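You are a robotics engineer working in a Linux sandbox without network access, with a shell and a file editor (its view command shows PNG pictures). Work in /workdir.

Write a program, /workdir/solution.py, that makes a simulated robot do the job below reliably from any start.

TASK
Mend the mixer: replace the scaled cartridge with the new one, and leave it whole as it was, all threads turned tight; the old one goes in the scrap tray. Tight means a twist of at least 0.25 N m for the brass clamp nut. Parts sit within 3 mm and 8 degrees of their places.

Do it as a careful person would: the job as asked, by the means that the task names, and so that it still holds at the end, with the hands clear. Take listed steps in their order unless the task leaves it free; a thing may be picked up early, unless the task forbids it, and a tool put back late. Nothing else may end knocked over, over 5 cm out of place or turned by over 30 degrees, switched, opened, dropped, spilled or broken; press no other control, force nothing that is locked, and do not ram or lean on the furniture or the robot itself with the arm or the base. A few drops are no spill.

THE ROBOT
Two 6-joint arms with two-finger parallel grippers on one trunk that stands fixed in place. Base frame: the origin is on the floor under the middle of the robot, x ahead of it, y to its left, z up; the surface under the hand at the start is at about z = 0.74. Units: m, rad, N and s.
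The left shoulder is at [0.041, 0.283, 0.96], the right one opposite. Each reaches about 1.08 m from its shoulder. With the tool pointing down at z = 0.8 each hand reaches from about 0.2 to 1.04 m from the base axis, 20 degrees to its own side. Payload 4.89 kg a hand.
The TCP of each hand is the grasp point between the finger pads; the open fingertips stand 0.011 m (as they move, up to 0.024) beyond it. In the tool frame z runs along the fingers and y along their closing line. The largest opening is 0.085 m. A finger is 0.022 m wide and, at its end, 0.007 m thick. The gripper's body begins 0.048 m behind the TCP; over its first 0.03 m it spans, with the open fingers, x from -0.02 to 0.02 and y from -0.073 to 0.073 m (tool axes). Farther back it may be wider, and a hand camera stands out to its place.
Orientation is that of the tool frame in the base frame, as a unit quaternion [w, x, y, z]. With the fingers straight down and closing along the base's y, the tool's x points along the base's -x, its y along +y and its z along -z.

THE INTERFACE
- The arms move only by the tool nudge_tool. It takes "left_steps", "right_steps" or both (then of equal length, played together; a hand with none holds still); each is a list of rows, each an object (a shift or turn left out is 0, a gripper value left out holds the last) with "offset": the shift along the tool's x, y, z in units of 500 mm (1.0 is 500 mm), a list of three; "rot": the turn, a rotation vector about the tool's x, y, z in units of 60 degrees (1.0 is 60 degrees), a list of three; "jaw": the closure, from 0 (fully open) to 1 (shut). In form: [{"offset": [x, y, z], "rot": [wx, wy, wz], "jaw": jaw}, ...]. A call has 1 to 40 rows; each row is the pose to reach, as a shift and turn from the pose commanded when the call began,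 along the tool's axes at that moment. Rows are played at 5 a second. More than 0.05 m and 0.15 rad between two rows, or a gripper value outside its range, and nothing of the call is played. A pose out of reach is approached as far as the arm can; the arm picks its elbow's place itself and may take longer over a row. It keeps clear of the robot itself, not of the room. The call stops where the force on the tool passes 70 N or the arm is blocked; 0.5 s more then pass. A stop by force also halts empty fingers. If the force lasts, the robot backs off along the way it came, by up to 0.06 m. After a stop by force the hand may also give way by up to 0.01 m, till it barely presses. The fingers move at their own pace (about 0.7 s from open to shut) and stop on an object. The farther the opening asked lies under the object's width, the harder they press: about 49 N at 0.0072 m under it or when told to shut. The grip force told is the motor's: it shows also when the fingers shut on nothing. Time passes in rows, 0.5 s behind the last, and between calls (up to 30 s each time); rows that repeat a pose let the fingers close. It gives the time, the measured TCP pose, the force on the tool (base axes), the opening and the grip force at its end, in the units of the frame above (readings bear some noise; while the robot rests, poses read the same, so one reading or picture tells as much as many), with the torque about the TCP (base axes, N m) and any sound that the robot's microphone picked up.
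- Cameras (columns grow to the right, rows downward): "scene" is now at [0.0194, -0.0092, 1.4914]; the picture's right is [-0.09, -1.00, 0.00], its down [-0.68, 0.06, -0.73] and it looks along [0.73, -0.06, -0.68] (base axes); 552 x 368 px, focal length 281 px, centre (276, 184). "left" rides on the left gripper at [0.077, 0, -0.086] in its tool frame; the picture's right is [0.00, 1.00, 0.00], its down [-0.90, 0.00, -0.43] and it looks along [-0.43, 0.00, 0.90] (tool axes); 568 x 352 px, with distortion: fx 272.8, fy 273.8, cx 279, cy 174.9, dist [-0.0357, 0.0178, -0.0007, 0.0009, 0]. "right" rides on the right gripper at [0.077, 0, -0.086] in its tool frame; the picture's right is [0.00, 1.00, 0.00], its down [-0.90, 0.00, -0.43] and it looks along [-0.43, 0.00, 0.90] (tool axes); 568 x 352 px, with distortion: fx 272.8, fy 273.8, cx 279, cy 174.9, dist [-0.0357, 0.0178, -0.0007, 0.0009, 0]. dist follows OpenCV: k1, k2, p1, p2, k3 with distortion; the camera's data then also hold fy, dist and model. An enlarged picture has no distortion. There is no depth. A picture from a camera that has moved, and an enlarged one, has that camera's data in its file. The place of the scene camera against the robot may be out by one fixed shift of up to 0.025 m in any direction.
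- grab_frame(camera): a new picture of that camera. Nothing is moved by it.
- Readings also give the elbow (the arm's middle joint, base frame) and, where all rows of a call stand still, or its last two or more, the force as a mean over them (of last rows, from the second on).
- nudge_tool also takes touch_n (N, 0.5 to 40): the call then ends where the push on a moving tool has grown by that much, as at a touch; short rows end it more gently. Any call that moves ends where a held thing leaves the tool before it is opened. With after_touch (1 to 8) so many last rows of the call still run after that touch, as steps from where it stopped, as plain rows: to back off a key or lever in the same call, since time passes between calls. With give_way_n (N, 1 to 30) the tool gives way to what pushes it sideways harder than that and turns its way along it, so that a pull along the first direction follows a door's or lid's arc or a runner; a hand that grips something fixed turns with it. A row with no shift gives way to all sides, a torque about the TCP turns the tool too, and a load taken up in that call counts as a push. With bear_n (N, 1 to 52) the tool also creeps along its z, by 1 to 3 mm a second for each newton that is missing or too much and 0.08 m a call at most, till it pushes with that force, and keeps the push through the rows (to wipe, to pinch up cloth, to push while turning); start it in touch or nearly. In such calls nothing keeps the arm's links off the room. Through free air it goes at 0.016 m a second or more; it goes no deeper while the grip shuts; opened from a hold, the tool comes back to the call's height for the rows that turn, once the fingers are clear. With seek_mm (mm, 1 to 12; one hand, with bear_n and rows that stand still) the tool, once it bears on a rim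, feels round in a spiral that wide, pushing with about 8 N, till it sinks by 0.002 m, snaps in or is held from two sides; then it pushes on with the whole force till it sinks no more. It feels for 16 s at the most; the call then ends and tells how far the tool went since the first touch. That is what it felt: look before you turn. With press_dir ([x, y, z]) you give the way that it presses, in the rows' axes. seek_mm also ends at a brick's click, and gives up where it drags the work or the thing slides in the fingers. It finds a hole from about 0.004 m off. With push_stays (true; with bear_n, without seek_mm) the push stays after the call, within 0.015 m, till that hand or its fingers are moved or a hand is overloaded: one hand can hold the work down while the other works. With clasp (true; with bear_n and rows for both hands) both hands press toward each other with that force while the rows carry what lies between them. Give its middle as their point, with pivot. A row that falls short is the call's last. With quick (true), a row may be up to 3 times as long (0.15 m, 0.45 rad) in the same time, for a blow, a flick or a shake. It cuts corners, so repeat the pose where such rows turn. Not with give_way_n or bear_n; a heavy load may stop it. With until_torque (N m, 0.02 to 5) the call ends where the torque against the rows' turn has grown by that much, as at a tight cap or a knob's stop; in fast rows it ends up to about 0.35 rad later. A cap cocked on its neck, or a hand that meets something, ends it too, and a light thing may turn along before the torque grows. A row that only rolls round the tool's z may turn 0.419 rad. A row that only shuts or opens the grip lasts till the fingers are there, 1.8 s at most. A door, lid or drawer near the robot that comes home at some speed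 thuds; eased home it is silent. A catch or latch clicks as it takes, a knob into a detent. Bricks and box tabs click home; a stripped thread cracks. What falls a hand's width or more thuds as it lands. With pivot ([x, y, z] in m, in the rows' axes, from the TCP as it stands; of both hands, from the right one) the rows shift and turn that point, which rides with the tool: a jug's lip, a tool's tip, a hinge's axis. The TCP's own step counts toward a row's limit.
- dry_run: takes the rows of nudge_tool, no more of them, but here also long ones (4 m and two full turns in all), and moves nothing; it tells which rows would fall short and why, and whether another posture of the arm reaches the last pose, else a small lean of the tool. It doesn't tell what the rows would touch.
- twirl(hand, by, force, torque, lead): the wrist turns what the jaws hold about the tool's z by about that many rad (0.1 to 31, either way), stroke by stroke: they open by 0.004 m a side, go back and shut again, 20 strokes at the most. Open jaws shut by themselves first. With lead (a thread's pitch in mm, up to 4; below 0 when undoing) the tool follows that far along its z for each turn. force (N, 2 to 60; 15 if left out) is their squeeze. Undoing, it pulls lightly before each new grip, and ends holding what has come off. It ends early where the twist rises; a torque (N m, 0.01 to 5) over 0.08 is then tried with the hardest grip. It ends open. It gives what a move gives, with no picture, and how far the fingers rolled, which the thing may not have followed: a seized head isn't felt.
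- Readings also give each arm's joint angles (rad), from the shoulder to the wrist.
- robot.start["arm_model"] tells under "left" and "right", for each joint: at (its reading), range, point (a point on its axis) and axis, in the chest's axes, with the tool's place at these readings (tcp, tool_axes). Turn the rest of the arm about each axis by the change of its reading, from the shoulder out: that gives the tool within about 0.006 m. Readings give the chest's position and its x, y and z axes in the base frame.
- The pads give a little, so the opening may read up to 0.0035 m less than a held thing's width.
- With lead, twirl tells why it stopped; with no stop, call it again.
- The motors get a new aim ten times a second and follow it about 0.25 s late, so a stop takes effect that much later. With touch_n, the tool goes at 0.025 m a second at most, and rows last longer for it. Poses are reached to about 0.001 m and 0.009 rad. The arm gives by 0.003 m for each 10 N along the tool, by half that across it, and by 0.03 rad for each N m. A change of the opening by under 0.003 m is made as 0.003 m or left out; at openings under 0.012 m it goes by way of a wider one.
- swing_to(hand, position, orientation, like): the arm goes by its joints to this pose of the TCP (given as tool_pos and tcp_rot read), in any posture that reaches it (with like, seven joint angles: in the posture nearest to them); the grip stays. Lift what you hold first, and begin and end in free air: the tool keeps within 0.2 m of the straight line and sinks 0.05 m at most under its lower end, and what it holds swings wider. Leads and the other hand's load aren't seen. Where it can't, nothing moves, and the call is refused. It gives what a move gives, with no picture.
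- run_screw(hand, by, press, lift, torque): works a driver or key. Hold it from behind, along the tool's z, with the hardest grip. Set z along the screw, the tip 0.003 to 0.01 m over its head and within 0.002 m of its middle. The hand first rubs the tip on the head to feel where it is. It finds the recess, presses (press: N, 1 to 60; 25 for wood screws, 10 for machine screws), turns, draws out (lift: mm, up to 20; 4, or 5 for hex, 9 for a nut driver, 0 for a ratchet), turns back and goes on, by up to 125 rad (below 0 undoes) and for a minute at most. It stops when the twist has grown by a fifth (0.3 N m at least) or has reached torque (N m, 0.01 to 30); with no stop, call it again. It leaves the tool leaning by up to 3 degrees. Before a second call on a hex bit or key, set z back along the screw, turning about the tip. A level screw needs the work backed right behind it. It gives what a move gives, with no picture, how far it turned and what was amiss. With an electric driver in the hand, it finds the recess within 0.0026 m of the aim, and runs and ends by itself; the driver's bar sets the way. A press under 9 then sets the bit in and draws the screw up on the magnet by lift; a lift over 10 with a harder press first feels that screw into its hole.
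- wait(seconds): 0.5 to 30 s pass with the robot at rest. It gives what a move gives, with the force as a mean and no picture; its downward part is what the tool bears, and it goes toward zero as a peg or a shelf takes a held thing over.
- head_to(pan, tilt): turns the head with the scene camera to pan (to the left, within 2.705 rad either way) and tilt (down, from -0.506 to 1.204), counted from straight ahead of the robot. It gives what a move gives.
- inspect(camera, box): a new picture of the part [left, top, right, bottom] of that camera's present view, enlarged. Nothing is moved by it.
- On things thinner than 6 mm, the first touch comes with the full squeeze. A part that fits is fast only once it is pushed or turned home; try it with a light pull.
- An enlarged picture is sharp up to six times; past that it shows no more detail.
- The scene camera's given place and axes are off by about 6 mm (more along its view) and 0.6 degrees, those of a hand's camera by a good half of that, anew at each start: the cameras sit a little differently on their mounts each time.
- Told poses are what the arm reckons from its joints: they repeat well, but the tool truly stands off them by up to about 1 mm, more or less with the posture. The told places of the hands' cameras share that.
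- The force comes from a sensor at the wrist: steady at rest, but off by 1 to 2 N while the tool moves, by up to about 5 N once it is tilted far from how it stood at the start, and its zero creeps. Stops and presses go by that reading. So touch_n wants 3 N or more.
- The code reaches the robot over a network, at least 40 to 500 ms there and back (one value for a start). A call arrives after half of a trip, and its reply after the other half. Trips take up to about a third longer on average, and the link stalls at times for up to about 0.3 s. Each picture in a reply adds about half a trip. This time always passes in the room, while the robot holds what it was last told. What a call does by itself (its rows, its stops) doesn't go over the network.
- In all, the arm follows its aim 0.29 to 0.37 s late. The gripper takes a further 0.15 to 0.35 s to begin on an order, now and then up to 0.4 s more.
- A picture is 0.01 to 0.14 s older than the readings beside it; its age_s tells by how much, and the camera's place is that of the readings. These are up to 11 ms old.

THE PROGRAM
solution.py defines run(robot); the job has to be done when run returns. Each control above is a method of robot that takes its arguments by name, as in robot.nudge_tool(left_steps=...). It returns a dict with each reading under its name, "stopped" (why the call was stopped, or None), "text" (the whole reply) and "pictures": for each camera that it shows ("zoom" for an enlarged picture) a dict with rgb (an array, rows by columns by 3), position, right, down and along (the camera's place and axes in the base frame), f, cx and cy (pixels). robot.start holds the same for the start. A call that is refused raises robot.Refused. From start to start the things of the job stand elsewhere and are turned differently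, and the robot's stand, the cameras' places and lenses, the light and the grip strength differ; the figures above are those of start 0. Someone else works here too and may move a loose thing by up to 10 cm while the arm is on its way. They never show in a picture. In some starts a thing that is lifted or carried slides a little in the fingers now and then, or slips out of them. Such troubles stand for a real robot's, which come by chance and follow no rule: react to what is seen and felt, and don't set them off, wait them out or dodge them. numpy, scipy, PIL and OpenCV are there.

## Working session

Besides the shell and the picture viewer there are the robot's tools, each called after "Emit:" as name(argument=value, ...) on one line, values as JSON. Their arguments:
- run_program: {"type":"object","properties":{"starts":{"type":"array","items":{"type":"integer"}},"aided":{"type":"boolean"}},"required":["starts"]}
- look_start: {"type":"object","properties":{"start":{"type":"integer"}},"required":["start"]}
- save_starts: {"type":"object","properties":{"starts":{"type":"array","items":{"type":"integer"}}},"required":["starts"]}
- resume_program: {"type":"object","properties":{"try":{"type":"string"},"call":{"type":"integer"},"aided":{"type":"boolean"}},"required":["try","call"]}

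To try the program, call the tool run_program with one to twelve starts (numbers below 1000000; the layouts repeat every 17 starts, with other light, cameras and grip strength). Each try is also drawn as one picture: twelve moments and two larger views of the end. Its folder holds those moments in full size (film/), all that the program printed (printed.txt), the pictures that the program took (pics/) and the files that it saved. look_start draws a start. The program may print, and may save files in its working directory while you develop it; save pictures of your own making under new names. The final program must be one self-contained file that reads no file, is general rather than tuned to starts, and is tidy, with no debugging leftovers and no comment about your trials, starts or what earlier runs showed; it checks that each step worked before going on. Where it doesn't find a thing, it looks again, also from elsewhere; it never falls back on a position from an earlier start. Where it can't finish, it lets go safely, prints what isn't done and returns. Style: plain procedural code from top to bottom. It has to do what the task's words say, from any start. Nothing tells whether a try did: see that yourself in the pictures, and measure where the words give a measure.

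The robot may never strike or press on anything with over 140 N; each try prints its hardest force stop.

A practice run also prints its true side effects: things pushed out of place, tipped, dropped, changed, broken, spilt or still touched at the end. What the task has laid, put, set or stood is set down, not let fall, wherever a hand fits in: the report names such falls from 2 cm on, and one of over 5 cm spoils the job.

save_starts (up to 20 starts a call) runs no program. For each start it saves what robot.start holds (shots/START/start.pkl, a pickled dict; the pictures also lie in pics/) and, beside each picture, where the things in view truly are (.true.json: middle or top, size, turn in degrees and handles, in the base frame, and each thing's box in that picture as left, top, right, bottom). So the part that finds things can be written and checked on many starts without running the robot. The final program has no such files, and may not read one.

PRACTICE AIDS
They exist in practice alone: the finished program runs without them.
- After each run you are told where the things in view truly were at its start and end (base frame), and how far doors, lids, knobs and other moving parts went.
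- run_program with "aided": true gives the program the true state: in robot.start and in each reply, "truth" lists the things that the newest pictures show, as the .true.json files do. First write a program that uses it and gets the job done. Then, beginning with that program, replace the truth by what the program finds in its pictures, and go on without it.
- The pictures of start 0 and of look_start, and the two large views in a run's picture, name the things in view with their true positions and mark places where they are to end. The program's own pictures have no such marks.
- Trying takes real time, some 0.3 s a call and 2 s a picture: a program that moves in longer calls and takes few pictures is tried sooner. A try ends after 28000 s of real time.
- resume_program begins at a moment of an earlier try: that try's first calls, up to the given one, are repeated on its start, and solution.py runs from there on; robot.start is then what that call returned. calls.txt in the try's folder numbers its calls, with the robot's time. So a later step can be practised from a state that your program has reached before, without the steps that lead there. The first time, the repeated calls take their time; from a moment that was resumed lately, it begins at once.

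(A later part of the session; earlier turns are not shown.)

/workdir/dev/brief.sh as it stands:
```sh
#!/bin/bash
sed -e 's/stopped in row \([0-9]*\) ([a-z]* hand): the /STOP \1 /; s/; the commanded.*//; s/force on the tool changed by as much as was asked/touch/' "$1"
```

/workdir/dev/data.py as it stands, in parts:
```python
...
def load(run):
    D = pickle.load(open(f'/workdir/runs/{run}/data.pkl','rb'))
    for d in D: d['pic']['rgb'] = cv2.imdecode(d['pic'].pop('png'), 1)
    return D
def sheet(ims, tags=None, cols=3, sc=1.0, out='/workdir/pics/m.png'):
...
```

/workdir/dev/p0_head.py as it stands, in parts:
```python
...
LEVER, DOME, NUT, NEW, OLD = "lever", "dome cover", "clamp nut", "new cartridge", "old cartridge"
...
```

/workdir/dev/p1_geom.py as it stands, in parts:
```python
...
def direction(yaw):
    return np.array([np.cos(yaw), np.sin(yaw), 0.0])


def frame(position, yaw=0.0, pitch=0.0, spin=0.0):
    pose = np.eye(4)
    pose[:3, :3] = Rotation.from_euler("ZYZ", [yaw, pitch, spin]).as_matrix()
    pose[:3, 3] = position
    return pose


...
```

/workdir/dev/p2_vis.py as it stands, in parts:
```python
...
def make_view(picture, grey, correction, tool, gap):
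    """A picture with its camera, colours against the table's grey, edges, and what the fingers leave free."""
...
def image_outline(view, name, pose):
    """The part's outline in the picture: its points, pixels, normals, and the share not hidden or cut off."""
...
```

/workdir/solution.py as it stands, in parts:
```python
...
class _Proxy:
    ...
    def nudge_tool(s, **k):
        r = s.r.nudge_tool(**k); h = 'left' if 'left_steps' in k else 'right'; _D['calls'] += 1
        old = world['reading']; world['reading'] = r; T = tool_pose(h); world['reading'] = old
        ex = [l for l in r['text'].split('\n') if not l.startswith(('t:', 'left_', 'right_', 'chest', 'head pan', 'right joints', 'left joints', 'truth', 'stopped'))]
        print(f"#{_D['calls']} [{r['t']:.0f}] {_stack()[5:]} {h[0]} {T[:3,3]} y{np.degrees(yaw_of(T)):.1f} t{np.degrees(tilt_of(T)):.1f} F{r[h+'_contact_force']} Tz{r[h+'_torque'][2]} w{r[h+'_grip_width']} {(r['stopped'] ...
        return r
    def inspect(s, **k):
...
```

```bash
cd /workdir; wc -l dev/p?_*.py; cat > dev/sum.sh <<'E'
#!/bin/bash
for f in "$@"; do echo "== $f"; grep -E "Trying|Stopped|CRASH|Error|OFFER|ONMIXER|CAL|aren't clear|INJECT" $f/printed.txt | cut -c1-190; done
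E
chmod +x dev/sum.sh; dev/sum.sh runs/017_start*; sed -n '/Done: put the old/,$p' runs/017_start13/printed.txt | sed 's/force on the tool changed by as much as was asked/touch/; s/<fetch<push_on//; s/<screw_on_nut//' | grep -v "roll\|let_go\|close_on\|travel" | cut -c1-170 | head -120
```

```text
   59 dev/p0_head.py
  101 dev/p1_geom.py
  133 dev/p2_vis.py
  114 dev/p3_plan.py
  152 dev/p4_motion.py
  259 dev/p5_find.py
  424 dev/p6_job.py
 1242 total
== runs/017_start1
     CAL [-0.001   0.0021  0.0055  0.0154  0.0021  0.0015] [ 0.7002 -0.0403  0.7397] -0.40567089644201376 {'leaflet': array([1.0162, 0.0439, 0.8608])} [0.7593 0.2353 0.744 ]
     OFFER new cartridge above=8.5 grasp=[-1.1671 -0.2822 44.1272] tilt=0.6 spin=1.2
     ONMIXER new cartridge 2.58 []
     ONMIXER new cartridge 0.22 []
Trying again: the clamp nut sat badly in the fingers
     OFFER clamp nut above=6.3 grasp=[ 0.1127  0.1313 23.2172] tilt=0.9 spin=-0.6
     ONMIXER clamp nut -0.0 []
     OFFER dome cover above=0.9 grasp=[-0.82   -0.0735 27.8089] tilt=0.6 spin=0.1
     ONMIXER dome cover 1.19 ['snap']
     OFFER lever above=16.1 grasp=[-2.1606 -0.1287 24.1824] tilt=-0.5 spin=-0.7
Trying again: the lever caught on an edge
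     OFFER lever above=16.4 grasp=[-1.9385 -0.3041 23.6747] tilt=-0.7 spin=-0.9
Trying again: the lever caught on an edge
     OFFER lever above=1.2 grasp=[-1.8535  0.0322 23.7572] tilt=-0.6 spin=-0.8
     ONMIXER lever 1.47 []
     ONMIXER lever 0.12 ['snap']
== runs/017_start13
     CAL [-0.0028  0.0002  0.0036  0.0041  0.0044  0.    ] [ 0.85   -0.0902  0.7402] -0.08419425354294327 {'leaflet': array([ 1.1799, -0.1043,  0.8608])} [0.8765 0.1506 0.744 ]
     OFFER new cartridge above=8.8 grasp=[-0.6626 -0.1657 44.7017] tilt=0.6 spin=-4.2
     ONMIXER new cartridge 3.67 []
Trying again: stopped in row 3 (right hand): the held thing left the tool; the commanded pose is now the measured one
     OFFER new cartridge above=9.1 grasp=[-2.0393  0.0041 49.2219] tilt=1.1 spin=-0.7
     ONMIXER new cartridge 2.36 []
     OFFER clamp nut above=8.1 grasp=[-0.103   0.1005 24.2522] tilt=0.7 spin=-0.1
     ONMIXER clamp nut 1.3 []
     OFFER dome cover above=0.4 grasp=[-0.0225 -0.0483 28.021 ] tilt=-0.0 spin=0.0
     ONMIXER dome cover -0.25 ['snap']
     OFFER lever above=-0.2 grasp=[-1.3552  0.23   24.223 ] tilt=-0.6 spin=-1.2
     ONMIXER lever 0.87 []
     ONMIXER lever 0.01 ['snap']
Done: put the old cartridge in the scrap tray
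     fit#23 examine<confirm new cartridge s=0.52 p=[ 0.9845 -0.0918  0.7403] yaw=66.0 lean=1.1 TRUE [0.985, -0.091, 0.773] z0=0.74 yaw=-112 tilt=0
     fit#23 examine<confirm new cartridge s=0.51 p=[ 0.9842 -0.0919  0.74  ] yaw=66.1 lean=0.0 TRUE [0.985, -0.091, 0.773] z0=0.74 yaw=-112 tilt=0
#154 [238] move r [ 0.9846 -0.0914  0.7651] y36.8 t20.6 F[1.6, 0.4, -0.6] Tz0.03 w0.07  
     fit#24 measure_grasp<set_down new cartridge s=0.44 p=[ 0.6914 -0.3612  0.7681] yaw=23.0 lean=0.5 TRUE [0.69, -0.36, 0.802] z0=0.769 yaw=-155 tilt=0
#160 [252] move<feel_down<set_down r [ 0.69   -0.3608  0.7659] y-6.1 t20.5 F[0.7, 0.1, 1.2] Tz-0.02 w0.0348  the touch 
#162 [255] move<set_down<fetch r [ 0.6682 -0.3583  0.8219] y-6.1 t20.4 F[0.8, 0.4, -0.8] Tz-0.06 w0.0555  
     fit#25 examine<confirm<set_down<fetch new cartridge s=0.53 p=[ 0.6894 -0.3609  0.7403] yaw=24.8 lean=0.6 TRUE [0.691, -0.36, 0.773] z0=0.74 yaw=-155 tilt=0
     fit#25 examine<confirm<set_down<fetch new cartridge s=0.53 p=[ 0.6892 -0.3609  0.74  ] yaw=24.9 lean=0.0 TRUE [0.691, -0.36, 0.773] z0=0.74 yaw=-155 tilt=0
     fit#26 examine<confirm new cartridge s=0.61 p=[ 0.6886 -0.3613  0.7426] yaw=25.0 lean=0.8 TRUE [0.691, -0.36, 0.773] z0=0.74 yaw=-155 tilt=0
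     fit#26 examine<confirm new cartridge s=0.56 p=[ 0.6891 -0.3609  0.74  ] yaw=24.4 lean=0.0 TRUE [0.691, -0.36, 0.773] z0=0.74 yaw=-155 tilt=0
     fit#27 examine<confirm new cartridge s=0.59 p=[ 0.6897 -0.361   0.7406] yaw=115.9 lean=0.5 TRUE [0.691, -0.36, 0.773] z0=0.74 yaw=-155 tilt=0
     fit#27 examine<confirm new cartridge s=0.57 p=[ 0.6893 -0.3607  0.74  ] yaw=119.8 lean=0.0 TRUE [0.691, -0.36, 0.773] z0=0.74 yaw=-155 tilt=0
     fit#28 examine<confirm new cartridge s=0.72 p=[ 0.6891 -0.3602  0.7408] yaw=-154.3 lean=0.2 TRUE [0.691, -0.36, 0.773] z0=0.74 yaw=-155 tilt=0
     fit#28 examine<confirm new cartridge s=0.71 p=[ 0.6888 -0.3605  0.7401] yaw=-154.2 lean=0.0 TRUE [0.691, -0.36, 0.773] z0=0.74 yaw=-155 tilt=0
#175 [278] move r [ 0.6894 -0.3605  0.7841] y-150.2 t-0.4 F[-0.1, 0.1, 0.1] Tz0.0 w0.0705  
     fit#29 measure_grasp<offer<offer<push_on new cartridge s=0.66 p=[ 0.8506 -0.0901  0.8859] yaw=-4.5 lean=0.9 TRUE [0.849, -0.09, 0.919] z0=0.886 yaw=-5 tilt=0
#182 [291] move<offer<offer r [ 0.8487 -0.0906  0.885 ] y4.4 t0.8 F[0.3, 0.2, -0.2] Tz0.0 w0.0348  
#183 [292] move<settle<offer r [ 0.8493 -0.0895  0.885 ] y4.4 t0.8 F[0.2, 0.0, 0.0] Tz0.0 w0.0348  
#184 [293] move<settle<offer r [ 0.8486 -0.0908  0.8852] y3.9 t0.8 F[0.1, 0.2, -0.2] Tz-0.01 w0.0348  
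#185 [295] move<feel_down<offer r [ 0.8486 -0.0904  0.8717] y3.9 t0.8 F[0.4, 0.7, -1.7] Tz-0.01 w0.0348  the touch 
     OFFER new cartridge above=8.8 grasp=[-0.6626 -0.1657 44.7017] tilt=0.6 spin=-4.2
#186 [296] nudge<push_down<push_on r [ 0.8486 -0.0904  0.8717] y3.9 t0.8 F[-0.1, 0.3, 2.9] Tz-0.01 w0.0348  
#187 [298] nudge<push_down<push_on r [ 0.8489 -0.0903  0.8706] y3.9 t0.9 F[-0.7, 0.2, 5.9] Tz-0.01 w0.0348  
#188 [299] nudge<push_down<push_on r [ 0.8486 -0.0903  0.8673] y3.9 t0.9 F[-0.5, 0.3, 5.8] Tz-0.01 w0.0348  
#189 [300] nudge<push_down<push_on r [ 0.8487 -0.09    0.8649] y3.9 t0.9 F[-1.0, 0.0, 5.7] Tz0.0 w0.0348  
#190 [302] nudge<push_down<push_on r [ 0.8487 -0.0901  0.8625] y3.9 t0.9 F[-1.2, -0.2, 7.9] Tz0.01 w0.0348  
#191 [303] nudge<push_down<push_on r [ 0.8488 -0.0901  0.8625] y3.9 t0.8 F[-2.0, -0.6, 13.6] Tz0.02 w0.0348  
#192 [304] nudge<push_down<push_on r [ 0.8491 -0.0901  0.8622] y3.9 t0.9 F[-2.5, -1.0, 18.3] Tz0.03 w0.0348  
#193 [306] nudge<push_down<push_on r [ 0.8492 -0.0901  0.8622] y3.9 t0.8 F[-0.8, -0.2, 4.9] Tz0.03 w0.0348  
#194 [307] nudge<push_down<push_on r [ 0.8492 -0.0901  0.8622] y3.9 t0.8 F[0.0, 0.2, 0.9] Tz0.01 w0.0348  
#196 [310] move<push_on r [ 0.8495 -0.0904  0.9295] y3.9 t-0.2 F[0.0, 0.3, -0.1] Tz-0.01 w0.0555  
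     fit#30 measure_on_mixer<look_on_mixer<look_on_mixer<is_home new cartridge s=0.57 p=[ 0.8493 -0.09    0.8219] yaw=-0.1 lean=1.1 TRUE [0.849, -0.09, 0.851] z0=0.818 ya
     ONMIXER new cartridge 3.67 []
#202 [317] press_from_above<push_on r [ 0.8499 -0.0904  0.9306] y0.1 t-0.3 F[0.2, 0.2, 0.0] Tz0.0 w0.0125  
#203 [322] move<feel_down<press_from_above r [ 0.8498 -0.0906  0.8857] y0.1 t-0.5 F[-0.5, 0.0, 0.4] Tz0.0 w0.0125  the touch 
#204 [323] nudge<push_down<press_from_above r [ 0.8499 -0.0905  0.8855] y0.1 t-0.3 F[-0.9, 0.1, 5.2] Tz-0.01 w0.0125  
#205 [324] nudge<push_down<press_from_above r [ 0.8498 -0.0905  0.8855] y0.1 t-0.2 F[-2.3, -0.7, 10.6] Tz0.01 w0.0125  
#206 [326] nudge<push_down<press_from_above r [ 0.8498 -0.0905  0.8855] y0.1 t-0.1 F[-3.3, -1.2, 15.8] Tz0.01 w0.0125  
#207 [327] nudge<push_down<press_from_above r [ 0.8497 -0.0904  0.8854] y0.1 t0.0 F[-4.6, -1.3, 20.8] Tz0.0 w0.0125  
#208 [329] nudge<push_down<press_from_above r [ 0.8497 -0.0904  0.8854] y0.1 t0.0 F[-5.8, -2.2, 26.0] Tz0.03 w0.0127  
#209 [330] nudge<push_down<press_from_above r [ 0.8496 -0.0904  0.8854] y0.1 t0.1 F[-7.2, -2.4, 31.1] Tz0.01 w0.0127  
#210 [332] nudge<push_down<press_from_above r [ 0.8497 -0.0895  0.885 ] y0.2 t0.3 F[-8.3, -1.6, 35.5] Tz-0.04 w0.0152  
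#211 [333] nudge<push_down<press_from_above r [ 0.8497 -0.0897  0.8853] y0.2 t0.5 F[-9.2, -1.3, 40.7] Tz-0.02 w0.0105  
#212 [335] nudge<push_down<press_from_above r [ 0.8497 -0.0897  0.8853] y0.2 t0.5 F[-10.2, -1.3, 46.2] Tz-0.03 w0.0105  
#213 [336] nudge<push_down<press_from_above r [ 0.8497 -0.0896  0.8853] y0.2 t0.6 F[-11.4, -1.6, 51.5] Tz-0.03 w0.0107  
#214 [337] nudge<push_down<press_from_above r [ 0.8497 -0.0897  0.8853] y0.2 t0.3 F[-8.3, -0.6, 37.6] Tz-0.03 w0.0105  
#215 [339] nudge<push_down<press_from_above r [ 0.8498 -0.0897  0.8854] y0.2 t0.2 F[-4.9, 0.4, 23.8] Tz-0.01 w0.01  
#216 [340] nudge<push_down<press_from_above r [ 0.8499 -0.0899  0.8855] y0.2 t0.0 F[-2.1, -0.3, 10.2] Tz-0.02 w0.0095  
#217 [342] nudge<push_down<press_from_above r [ 0.85   -0.0901  0.8855] y0.2 t-0.1 F[-0.1, 0.0, 0.3] Tz-0.01 w0.0125  the held thing left the tool 
Trying again: stopped in row 3 (right hand): the held thing left the tool; the commanded pose is now the measured one
#218 [344] move<back_off r [ 0.8501 -0.0905  0.9305] y0.2 t0.0 F[0.0, 0.2, -0.4] Tz-0.02 w0.0125  
     fit#31 examine<confirm new cartridge s=0.60 p=[ 0.8493 -0.0904  0.8222] yaw=-0.6 lean=1.3 TRUE [0.849, -0.09, 0.851] z0=0.818 yaw=-1 tilt=0
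#222 [350] move r [ 0.8478 -0.09    0.866 ] y0.3 t0.3 F[0.0, -0.2, 0.1] Tz0.0 w0.07  
     fit#32 measure_grasp<offer<offer<push_on new cartridge s=0.68 p=[ 0.8518 -0.09    0.8814] yaw=-1.0 lean=1.3 TRUE [0.85, -0.09, 0.915] z0=0.882 yaw=-1 tilt=1
#228 [357] move<offer<offer r [ 0.8469 -0.0899  0.8892] y0.6 t1.3 F[0.0, -0.3, -0.4] Tz0.0 w0.0348  
#229 [360] move<feel_down<offer r [ 0.8473 -0.0901  0.8765] y0.6 t1.3 F[0.6, 0.1, -2.2] Tz0.01 w0.0348  the touch 
     OFFER new cartridge above=9.1 grasp=[-2.0393  0.0041 49.2219] tilt=1.1 spin=-0.7
#230 [361] nudge<push_down<push_on r [ 0.8473 -0.0901  0.8765] y0.6 t1.3 F[-1.0, -0.2, 3.3] Tz0.01 w0.0348  
#231 [362] nudge<push_down<push_on r [ 0.8476 -0.0903  0.8749] y0.6 t1.3 F[-1.4, -0.6, 6.0] Tz0.0 w0.0348  
#232 [364] nudge<push_down<push_on r [ 0.8477 -0.0903  0.8725] y0.6 t1.3 F[-1.7, -0.6, 5.9] Tz0.01 w0.0348  
#233 [365] nudge<push_down<push_on r [ 0.8475 -0.0901  0.8687] y0.6 t1.4 F[-0.6, -0.7, 5.7] Tz0.01 w0.0348  
#234 [366] nudge<push_down<push_on r [ 0.8476 -0.0903  0.8664] y0.6 t1.3 F[-0.7, -0.3, 6.7] Tz0.0 w0.0348  
#235 [368] nudge<push_down<push_on r [ 0.8476 -0.0903  0.8664] y0.6 t1.5 F[1.5, 0.2, 11.7] Tz0.0 w0.0348  
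#236 [369] nudge<push_down<push_on r [ 0.8476 -0.0903  0.8664] y0.6 t1.6 F[0.1, -0.3, 16.9] Tz0.0 w0.0348  
#237 [370] nudge<push_down<push_on r [ 0.8479 -0.0902  0.8662] y0.6 t1.7 F[0.2, -0.2, 21.4] Tz0.01 w0.0348  
#238 [372] nudge<push_down<push_on r [ 0.8479 -0.0902  0.8662] y0.7 t1.7 F[1.4, 0.4, 8.1] Tz0.0 w0.0348  
#239 [373] nudge<push_down<push_on r [ 0.8479 -0.0902  0.8662] y0.7 t1.6 F[3.0, 0.9, 0.9] Tz0.01 w0.0348  
#241 [377] move<push_on r [ 0.8507 -0.0897  0.9297] y0.7 t-0.0 F[0.3, -0.1, -0.2] Tz-0.03 w0.0555  
     fit#33 measure_on_mixer<look_on_mixer<look_on_mixer<is_home new cartridge s=0.58 p=[ 0.849  -0.0904  0.8206] yaw=0.1 lean=0.7 TRUE [0.848, -0.09, 0.851] z0=0.818 yaw
     ONMIXER new cartridge 2.36 []
Done: fit the new cartridge
     fit#34 examine<confirm<fetch clamp nut s=0.71 p=[ 0.6594 -0.2403  0.7401] yaw=0.2 lean=0.6 TRUE [0.66, -0.24, 0.756] z0=0.74 yaw=-7 tilt=0
     fit#34 examine<confirm<fetch clamp nut s=0.67 p=[ 0.6595 -0.2402  0.74  ] yaw=0.2 lean=0.0 TRUE [0.66, -0.24, 0.756] z0=0.74 yaw=-7 tilt=0
#248 [386] move<fetch r [ 0.6592 -0.2391  0.7643] y0.3 t-0.1 F[-0.3, -0.1, 0.2] Tz-0.01 w0.0853  
     fit#35 measure_grasp<offer<offer clamp nut s=0.71 p=[ 0.8503 -0.0904  0.906 ] yaw=-0.4 lean=0.8 TRUE [0.851, -0.09, 0.922] z0=0.905 yaw=-8 tilt=1
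#254 [397] move<offer<offer r [ 0.8491 -0.0904  0.8844] y0.3 t0.6 F[-0.2, -0.2, -0.5] Tz0.01 w0.0505  
#255 [400] move<feel_down<offer r [ 0.8497 -0.0902  0.8576] y0.3 t0.6 F[0.1, -0.1, -0.2] Tz-0.02 w0.0505  the touch 
     OFFER clamp nut above=8.1 grasp=[-0.103   0.1005 24.2522] tilt=0.7 spin=-0.1
#257 [405] move r [ 0.8495 -0.0902  0.8582] y74.0 t0.2 F[-0.3, 0.0, 0.0] Tz0.0 w0.0668  
#258 [407] move r [ 0.8495 -0.0902  0.858 ] y133.8 t-0.0 F[0.3, 0.2, -0.5] Tz-0.01 w0.0668  
#259 [408] move<grip_on_mixer r [ 0.8502 -0.0901  0.8574] y133.8 t-0.2 F[-0.1, -0.1, 0.1] Tz-0.01 w0.0668  
#260 [409] move<settle<grip_on_mixer r [ 0.85   -0.0903  0.8573] y134.4 t-0.0 F[-0.1, 0.0, 0.1] Tz-0.01 w0.0668  
#262 [413] move<feel_down r [ 0.8501 -0.0904  0.8575] y134.4 t-0.1 F[0.2, 0.0, 0.3] Tz0.0 w0.0505  the touch 
#289 [472] screw_on_nut r [ 0.85   -0.0902  0.8513] y4.5 t0.0 F[0.3, 0.0, 0.1] Tz0.52 w0.0505  
#291 [476] move r [ 0.8497 -0.0901  0.9297] y3.4 t0.0 F[0.2, -0.2, -0.2] Tz-0.03 w0.0707  
     fit#36 measure_on_mixer<look_on_mixer<look_on_mixer<is_home clamp nut s=0.59 p=[ 0.8479 -0.0906  0.8265] yaw=0.2 lean=2.0 TRUE [0.85, -0.09, 0.841] z0=0.825 yaw=-28 
     ONMIXER clamp nut 1.3 []
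Done: tighten the clamp nut
     fit#37 examine<confirm dome cover s=0.54 p=[ 0.8401 -0.3906  0.7396] yaw=-7.4 lean=0.4 TRUE [0.841, -0.39, 0.761] z0=0.74 yaw=-1 tilt=0
     fit#37 examine<confirm dome cover s=0.53 p=[ 0.84   -0.3904  0.7399] yaw=-7.4 lean=0.0 TRUE [0.841, -0.39, 0.761] z0=0.74 yaw=-1 tilt=0
#298 [486] move r [ 0.8404 -0.3907  0.7672] y-7.5 t-0.3 F[0.0, -0.1, 0.1] Tz-0.02 w0.0848  
     fit#38 measure_grasp<offer<offer<push_on dome cover s=0.48 p=[ 0.8504 -0.0904  0.9022] yaw=-0.2 lean=0.5 TRUE [0.851, -0.091, 0.924] z0=0.902 yaw=6 tilt=1
#304 [498] move<offer<offer r [ 0.8503 -0.0906  0.8919] y-0.2 t0.0 F[-0.1, -0.3, -0.3] Tz-0.02 w0.058  
#305 [498] move<settle<offer r [ 0.8492 -0.0899  0.8928] y0.3 t-0.1 F[0.0, -0.2, -0.3] Tz-0.01 w0.058  
#306 [499] move<settle<offer r [ 0.8504 -0.0898  0.8916] y-0.2 t0.0 F[-0.4, -0.1, 0.1] Tz-0.02 w0.058  
#307 [504] move<feel_down<offer r [ 0.8501 -0.0901  0.8487] y-0.2 t-0.1 F[-0.4, -0.2, 0.8] Tz-0.01 w0.058  the touch 
     OFFER dome cover above=0.4 grasp=[-0.0225 -0.0483 28.021 ] tilt=-0.0 spin=0.0
#308 [505] nudge<push_down<push_on r [ 0.8501 -0.0901  0.8485] y-0.2 t-0.1 F[-1.0, -0.3, 5.3] Tz-0.01 w0.058  
#309 [507] nudge<push_down<push_on r [ 0.8502 -0.09    0.8485] y-0.2 t-0.0 F[-2.5, -0.6, 10.6] Tz-0.02 w0.058  
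#310 [508] nudge<push_down<push_on r [ 0.8502 -0.09    0.8484] y-0.2 t-0.0 F[-3.8, -1.3, 16.2] Tz-0.01 w0.058  
#311 [509] nudge<push_down<push_on r [ 0.8496 -0.09    0.8473] y-0.3 t0.1 F[-6.8, -2.4, 20.1] Tz-0.03 w0.058  heard: snap
#312 [511] nudge<push_down<push_on r [ 0.8496 -0.0901  0.8473] y-0.3 t0.1 F[-1.9, -0.6, 5.7] Tz-0.03 w0.058  
#313 [512] nudge<push_down<push_on r [ 0.8496 -0.0901  0.8473] y-0.3 t-0.0 F[-4.5, -1.1, 2.7] Tz-0.04 w0.058  
#315 [517] move<push_on r [ 0.8504 -0.0901  0.9296] y-0.3 t-0.0 F[0.1, 0.1, -0.3] Tz-0.03 w0.0788  
     fit#39 measure_on_mixer<look_on_mixer<look_on_mixer<is_home dome cover s=0.48 p=[ 0.8493 -0.0908  0.82  ] yaw=-0.1 lean=0.6 TRUE [0.85, -0.09, 0.841] z0=0.82 yaw=6 t
     ONMIXER dome cover -0.25 ['snap']
Done: fit the dome cover
     fit#40 examine<confirm lever s=0.54 p=[ 0.8409 -0.2693  0.7407] yaw=0.5 lean=1.7 TRUE [0.808, -0.27, 0.759] z0=0.74 yaw=1 tilt=0
     fit#40 examine<confirm lever s=0.55 p=[ 0.8404 -0.2694  0.74  ] yaw=-0.2 lean=0.0 TRUE [0.808, -0.27, 0.759] z0=0.74 yaw=1 tilt=0
#322 [528] move r [ 0.8398 -0.2693  0.7633] y1.8 t-0.0 F[0.1, 0.1, 0.5] Tz0.0 w0.0813  
     fit#41 measure_grasp<offer<offer<push_on lever s=0.55 p=[ 0.852  -0.0901  0.9065] yaw=-1.0 lean=0.6 TRUE [0.819, -0.09, 0.926] z0=0.907 yaw=0 tilt=0
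#328 [538] move<offer<offer r [ 0.8486 -0.0906  0.9146] y0.8 t-0.2 F[-0.1, -0.2, -0.9] Tz-0.01 w0.046  
#329 [539] move<settle<offer r [ 0.8491 -0.0904  0.9143] y1.3 t-0.7 F[0.4, -0.1, -1.1] Tz-0.02 w0.046  
#330 [542] move<feel_down<offer r [ 0.8498 -0.0902  0.8873] y1.3 t-0.7 F[0.0, -0.1, 0.6] Tz0.0 w0.046  the touch 
     OFFER lever above=-0.2 grasp=[-1.3552  0.23   24.223 ] tilt=-0.6 spin=-1.2
#331 [543] nudge<push_down<push_on r [ 0.8494 -0.0903  0.8871] y1.3 t-0.3 F[0.9, 0.1, 5.6] Tz0.0 w0.046  
#332 [545] nudge<push_down<push_on r [ 0.8499 -0.0901  0.887 ] y1.3 t-0.3 F[-0.5, -0.2, 8.9] Tz-0.01 w0.046  
#333 [546] nudge<push_down<push_on r [ 0.8499 -0.0901  0.887 ] y1.3 t-0.2 F[0.2, -0.2, 14.0] Tz-0.01 w0.046  
#334 [547] nudge<push_down<push_on r [ 0.85   -0.0901  0.8869] y1.3 t-0.1 F[-0.2, -0.3, 19.2] Tz0.0 w0.046  
```

View /workdir/runs/017_start13/film.png

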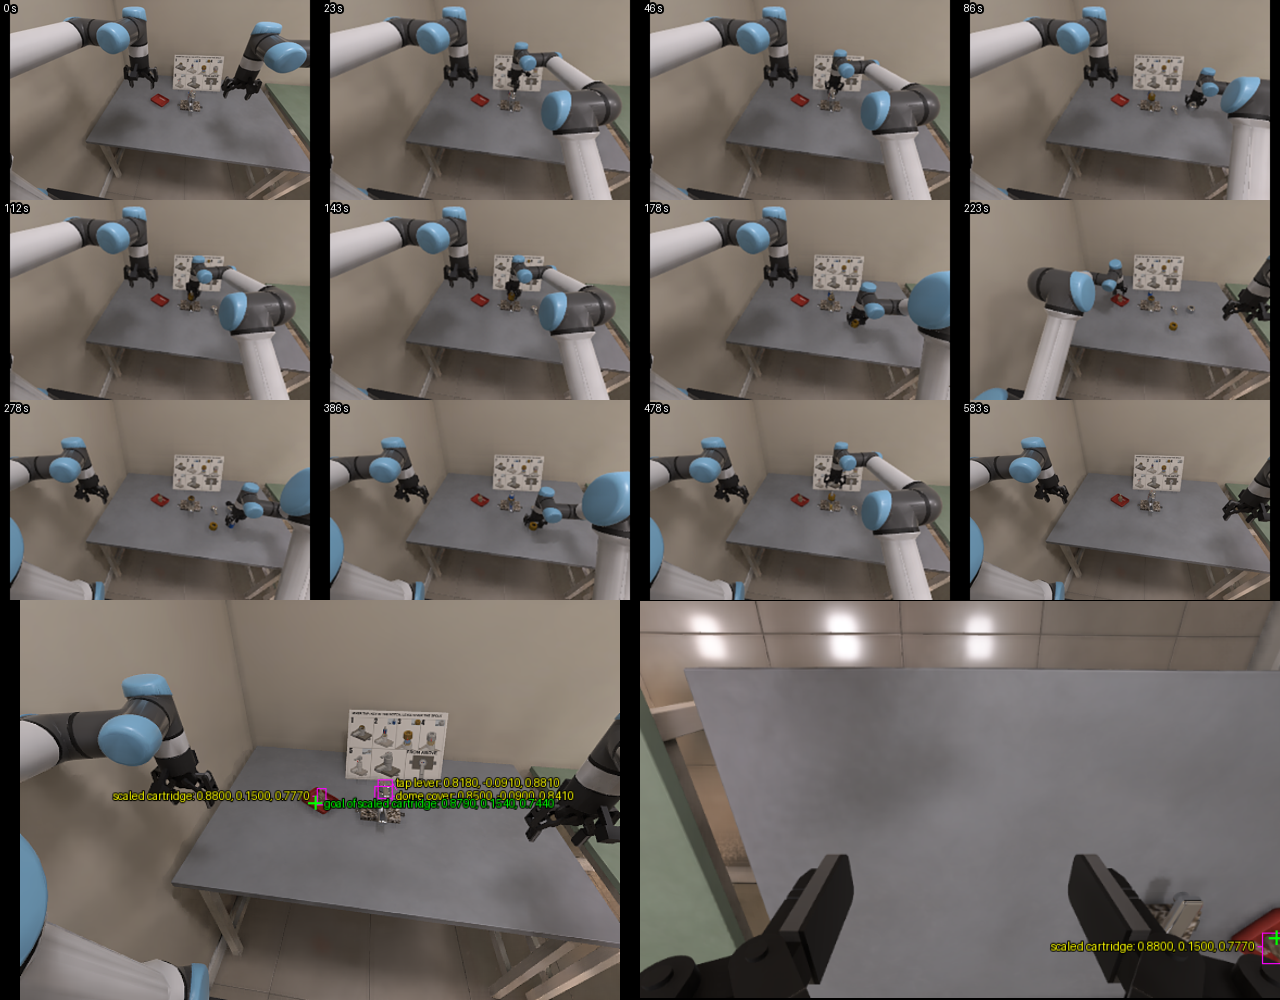

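```bash
cd /workdir/dev; grep -B12 "sat badly" ../runs/017_start1/printed.txt | cut -c1-210 | grep fit; grep "measure_grasp.*lever" ../runs/017_start*/printed.txt | cut -c1-220
cat > ev2.py <<'E'
import sys, pickle, os, glob
from data import sheet
src = ''.join(open(f'/workdir/dev/{f}').read() for f in ('p0_head.py','p1_geom.py','p2_vis.py','p3_plan.py','p4_motion.py','p5_find.py','p6_job.py'))
exec(src)
np.set_printoptions(precision=2, suppress=True, linewidth=200)
NAMES = {'tap lever': LEVER, 'dome cover': DOME, 'brass clamp nut': NUT, 'new cartridge': NEW, 'scaled cartridge': OLD}
def true_pose(o):
    name = NAMES[o['name']]; a = np.radians(o['yaw'] - 90)
    c = np.array(o['centre']) - direction(a) * {LEVER: 0.0325, NEW: 0.0015, OLD: 0.0015}.get(name, 0); c[2] = o['foot_top_z'][0]
    return frame(c, a + np.pi)
def cases(run):
    D = pickle.load(open(f'/workdir/runs/{run}/data.pkl', 'rb'))
    for i, d in enumerate(D):
        d['run'], d['i'] = run, i
        d['T'] = {NAMES[o['name']]: (true_pose(o), o) for o in d['truth'] or [] if o['name'] in NAMES and 'centre' in o}
    return D
def view_of(d):
    if 'rgb' not in d['pic']: d['pic']['rgb'] = cv2.imdecode(d['pic']['jpg'], 1)
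    return dict(make_view(d['pic'], d['grey'], d['fix'], d['tool'], d['w']), picture=d['pic'])
def draw(d, fits=None, sc=2):
    v = view_of(d); im = np.clip(d['pic']['rgb'] * (130 / d['grey']), 0, 255).astype('u1')
    im = cv2.resize(im, None, fx=sc, fy=sc, interpolation=cv2.INTER_CUBIC)
    for name, s, T in (d['fits'][-1:] if fits is None else fits):
        for u in image_outline(v, name, T)[1]: cv2.circle(im, tuple(np.round((u + .5) * sc - .5).astype(int).tolist()), max(1, sc // 2 + (sc == 2)) , (0, 255, 0), -1)
    return im
def show(ds, cols=3, sc=1.1):
    sheet([draw(d) for d in ds], [f"{d['run']} {d['i']} {d['tag'][:40]} " + ' '.join('%.2f' % f[1] for f in d['fits']) for d in ds], cols, sc)
if __name__ == '__main__':
    ds = []
    for a in sys.argv[1:]:
        run, ids = a.split(':'); D = cases(run); ds += [D[int(i)] for i in ids.split(',')]
    show(ds, *((2, 1.4) if len(ds) <= 4 else (3, 1.1) if len(ds) <= 9 else (4, 0.85)))
E
python - <<'E'
from ev2 import *
D=cases('017_start1')
show([d for d in D if d['fits'] and (d['tag'].startswith('measure_grasp<offer') and d['fits'][0][0] in (LEVER,NUT) or d['tag'].startswith('measure_on') and d['fits'][0][0] in (NEW,))][:6])
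E
```

```text
     fit#29 measure_grasp<offer<offer<screw_on_nut clamp nut s=0.73 p=[ 0.701  -0.0408  0.8982] yaw=-0.8 lean=0.9 TRUE [0.702, -0.041, 0.914] z0=0.898 yaw=-14 tilt=0
     fit#30 measure_grasp<set_down<put_aside<offer clamp nut s=0.72 p=[ 0.5095 -0.1279  0.7649] yaw=18.3 lean=0.5 TRUE [0.509, -0.128, 0.781] z0=0.764 yaw=5 tilt=1
     fit#31 examine<confirm<set_down<put_aside clamp nut s=0.79 p=[ 0.5086 -0.1287  0.7402] yaw=18.2 lean=1.0 TRUE [0.51, -0.128, 0.756] z0=0.74 yaw=5 tilt=0
     fit#31 examine<confirm<set_down<put_aside clamp nut s=0.68 p=[ 0.509  -0.1286  0.74  ] yaw=18.2 lean=0.0 TRUE [0.51, -0.128, 0.756] z0=0.74 yaw=5 tilt=0
../runs/017_start1/printed.txt:     fit#10 measure_grasp<set_down<put_aside<strip lever s=0.67 p=[ 0.6302 -0.2196  0.7701] yaw=7.5 lean=0.4 TRUE [0.597, -0.224, 0.789] z0=0.77 yaw=7 tilt=0
../runs/017_start1/printed.txt:     fit#39 measure_grasp<offer<offer<push_on lever s=0.63 p=[ 0.7024 -0.0411  0.906 ] yaw=-0.9 lean=0.3 TRUE [0.669, -0.04, 0.926] z0=0.906 yaw=-1 tilt=0
../runs/017_start1/printed.txt:     fit#40 measure_grasp<offer<offer<push_on lever s=0.58 p=[ 0.7022 -0.0404  0.9064] yaw=-1.6 lean=0.7 TRUE [0.669, -0.039, 0.926] z0=0.907 yaw=-2 tilt=0
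../runs/017_start1/printed.txt:     fit#41 measure_grasp<offer<offer<push_on lever s=0.61 p=[ 0.7017 -0.0395  0.9057] yaw=-1.4 lean=0.6 TRUE [0.668, -0.038, 0.925] z0=0.906 yaw=-2 tilt=0
../runs/017_start13/printed.txt:     fit#13 measure_grasp<set_down<put_aside<strip lever s=0.59 p=[ 0.8413 -0.2699  0.7695] yaw=0.4 lean=1.1 TRUE [0.808, -0.27, 0.788] z0=0.769 yaw=1 tilt=1
../runs/017_start13/printed.txt:     fit#41 measure_grasp<offer<offer<push_on lever s=0.55 p=[ 0.852  -0.0901  0.9065] yaw=-1.0 lean=0.6 TRUE [0.819, -0.09, 0.926] z0=0.907 yaw=0 tilt=0
```

View /workdir/pics/m.png

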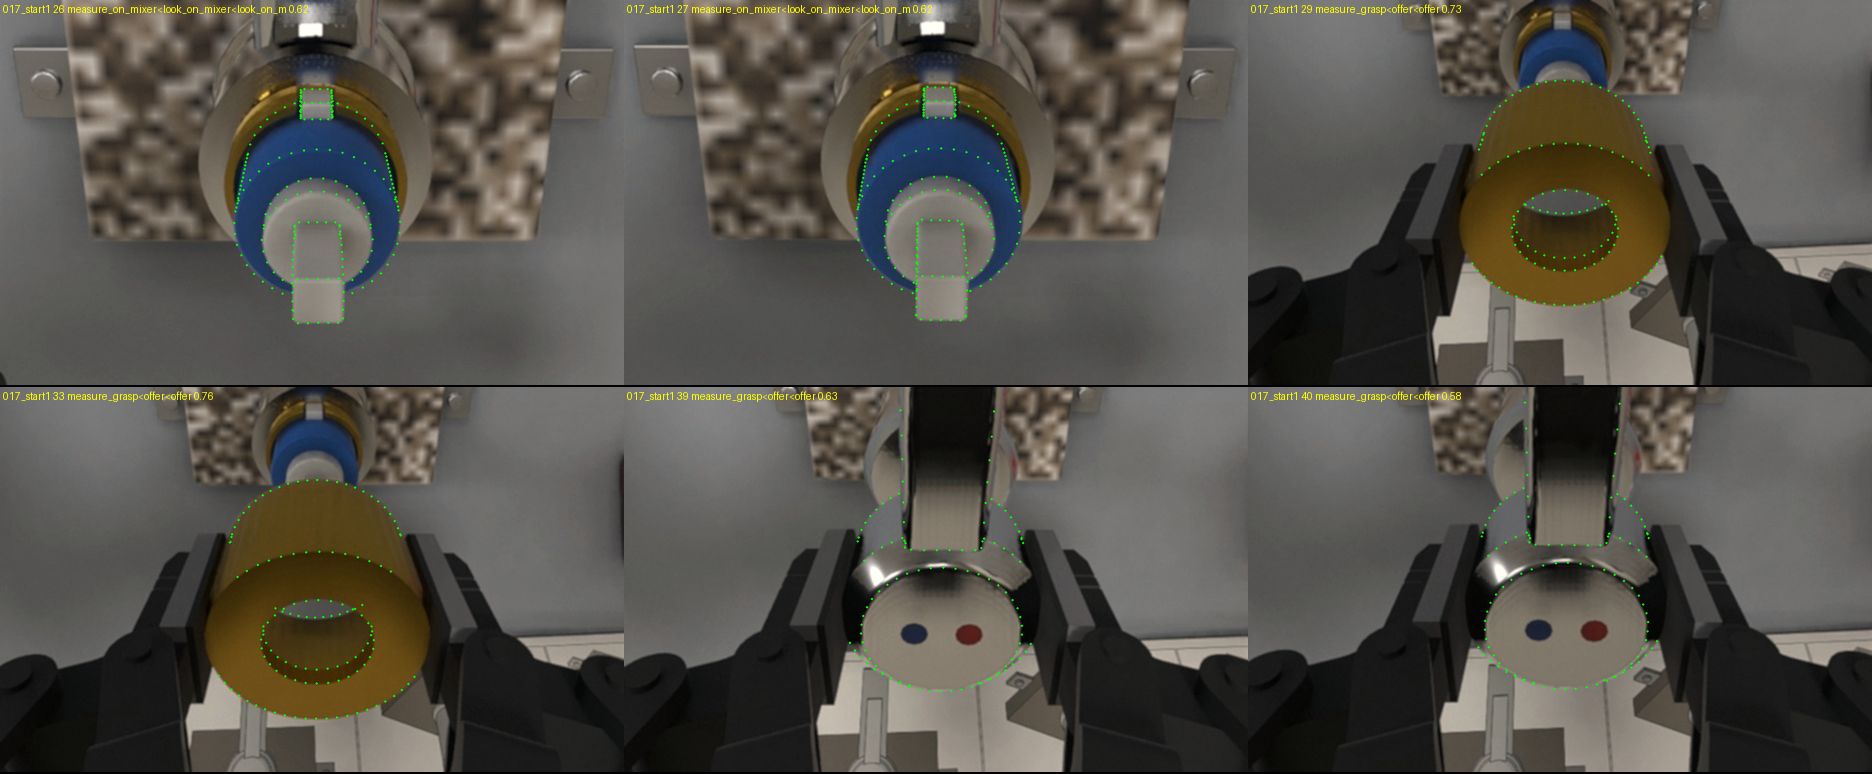

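```bash
cd /workdir/dev; grep -B3 "OFFER lever" ../runs/017_start1/printed.txt | cut -c1-170 | head -4; cat > e10.py <<'E'
def show(r):
    print(r['text'].split('left_tool_pos')[0][:600], r['right_tool_pos'], r['right_contact_force'], r['right_grip_width'], repr(r['stopped']))
    print([l for l in r['text'].split('\n') if not l.startswith(('t:', 'left_', 'right_', 'chest', 'head pan', 'right joints', 'left joints', 'truth'))])
def run(robot):
    show(robot.start)
    show(robot.nudge_tool(right_steps=[{}]*3, bear_n=10, seek_mm=3))
    show(robot.nudge_tool(right_steps=[{}]*3))
    show(robot.nudge_tool(right_steps=[{"offset":[0,0,0.006]}]*3))
    print([o for o in robot.inspect(camera='right', box=[150,80,400,250])['truth'] if 'lever' in o['name']])
E
cp e10.py ../solution.py
```

```text
#302 [507] move<settle<offer r [ 0.6978 -0.0402  0.9133] y0.3 t-0.1 F[0.6, 0.7, -0.6] Tz0.0 w0.0461  
#303 [508] move<settle<offer r [ 0.6986 -0.0403  0.9143] y0.5 t-0.7 F[0.4, 0.3, -1.2] Tz0.01 w0.0461  
#304 [510] move<feel_down<offer r [ 0.6995 -0.0401  0.903 ] y0.5 t-0.6 F[1.6, 0.8, -0.7] Tz0.02 w0.0461  the force on the tool changed by as much as was asked 
     OFFER lever above=16.1 grasp=[-2.1606 -0.1287 24.1824] tilt=-0.5 spin=-0.7
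```

```bash
cd /workdir && cat solution.py && ls dev && wc -l dev/p*.py && cat dev/mk.sh
```

```text
def show(r):
    print(r['text'].split('left_tool_pos')[0][:600], r['right_tool_pos'], r['right_contact_force'], r['right_grip_width'], repr(r['stopped']))
    print([l for l in r['text'].split('\n') if not l.startswith(('t:', 'left_', 'right_', 'chest', 'head pan', 'right joints', 'left joints', 'truth'))])
def run(robot):
    show(robot.start)
    show(robot.nudge_tool(right_steps=[{}]*3, bear_n=10, seek_mm=3))
    show(robot.nudge_tool(right_steps=[{}]*3))
    show(robot.nudge_tool(right_steps=[{"offset":[0,0,0.006]}]*3))
    print([o for o in robot.inspect(camera='right', box=[150,80,400,250])['truth'] if 'lever' in o['name']])
brief.sh
cal0.py
calx.pkl
data.py
dbg.py
e1.py
e10.py
e2.py
e3.py
e4.py
e5.py
e6.py
e7.py
e8.py
e9.py
ev.py
ev2.py
lib0.py
mk.sh
mont.py
p0_head.py
p1_geom.py
p2_vis.py
p3_plan.py
p4_motion.py
p5_find.py
p6_job.py
sum.sh
t1.py
t_acc.py
t_cal.py
t_hand.py
tune.py
   59 dev/p0_head.py
  101 dev/p1_geom.py
  133 dev/p2_vis.py
  114 dev/p3_plan.py
  152 dev/p4_motion.py
  259 dev/p5_find.py
  424 dev/p6_job.py
 1242 total
#!/bin/bash
cd /workdir/dev; cat p0_head.py p1_geom.py p2_vis.py p3_plan.py p4_motion.py p5_find.py p6_job.py "$@" > /workdir/solution.py; python -m py_compile /workdir/solution.py && wc -l /workdir/solution.py
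```

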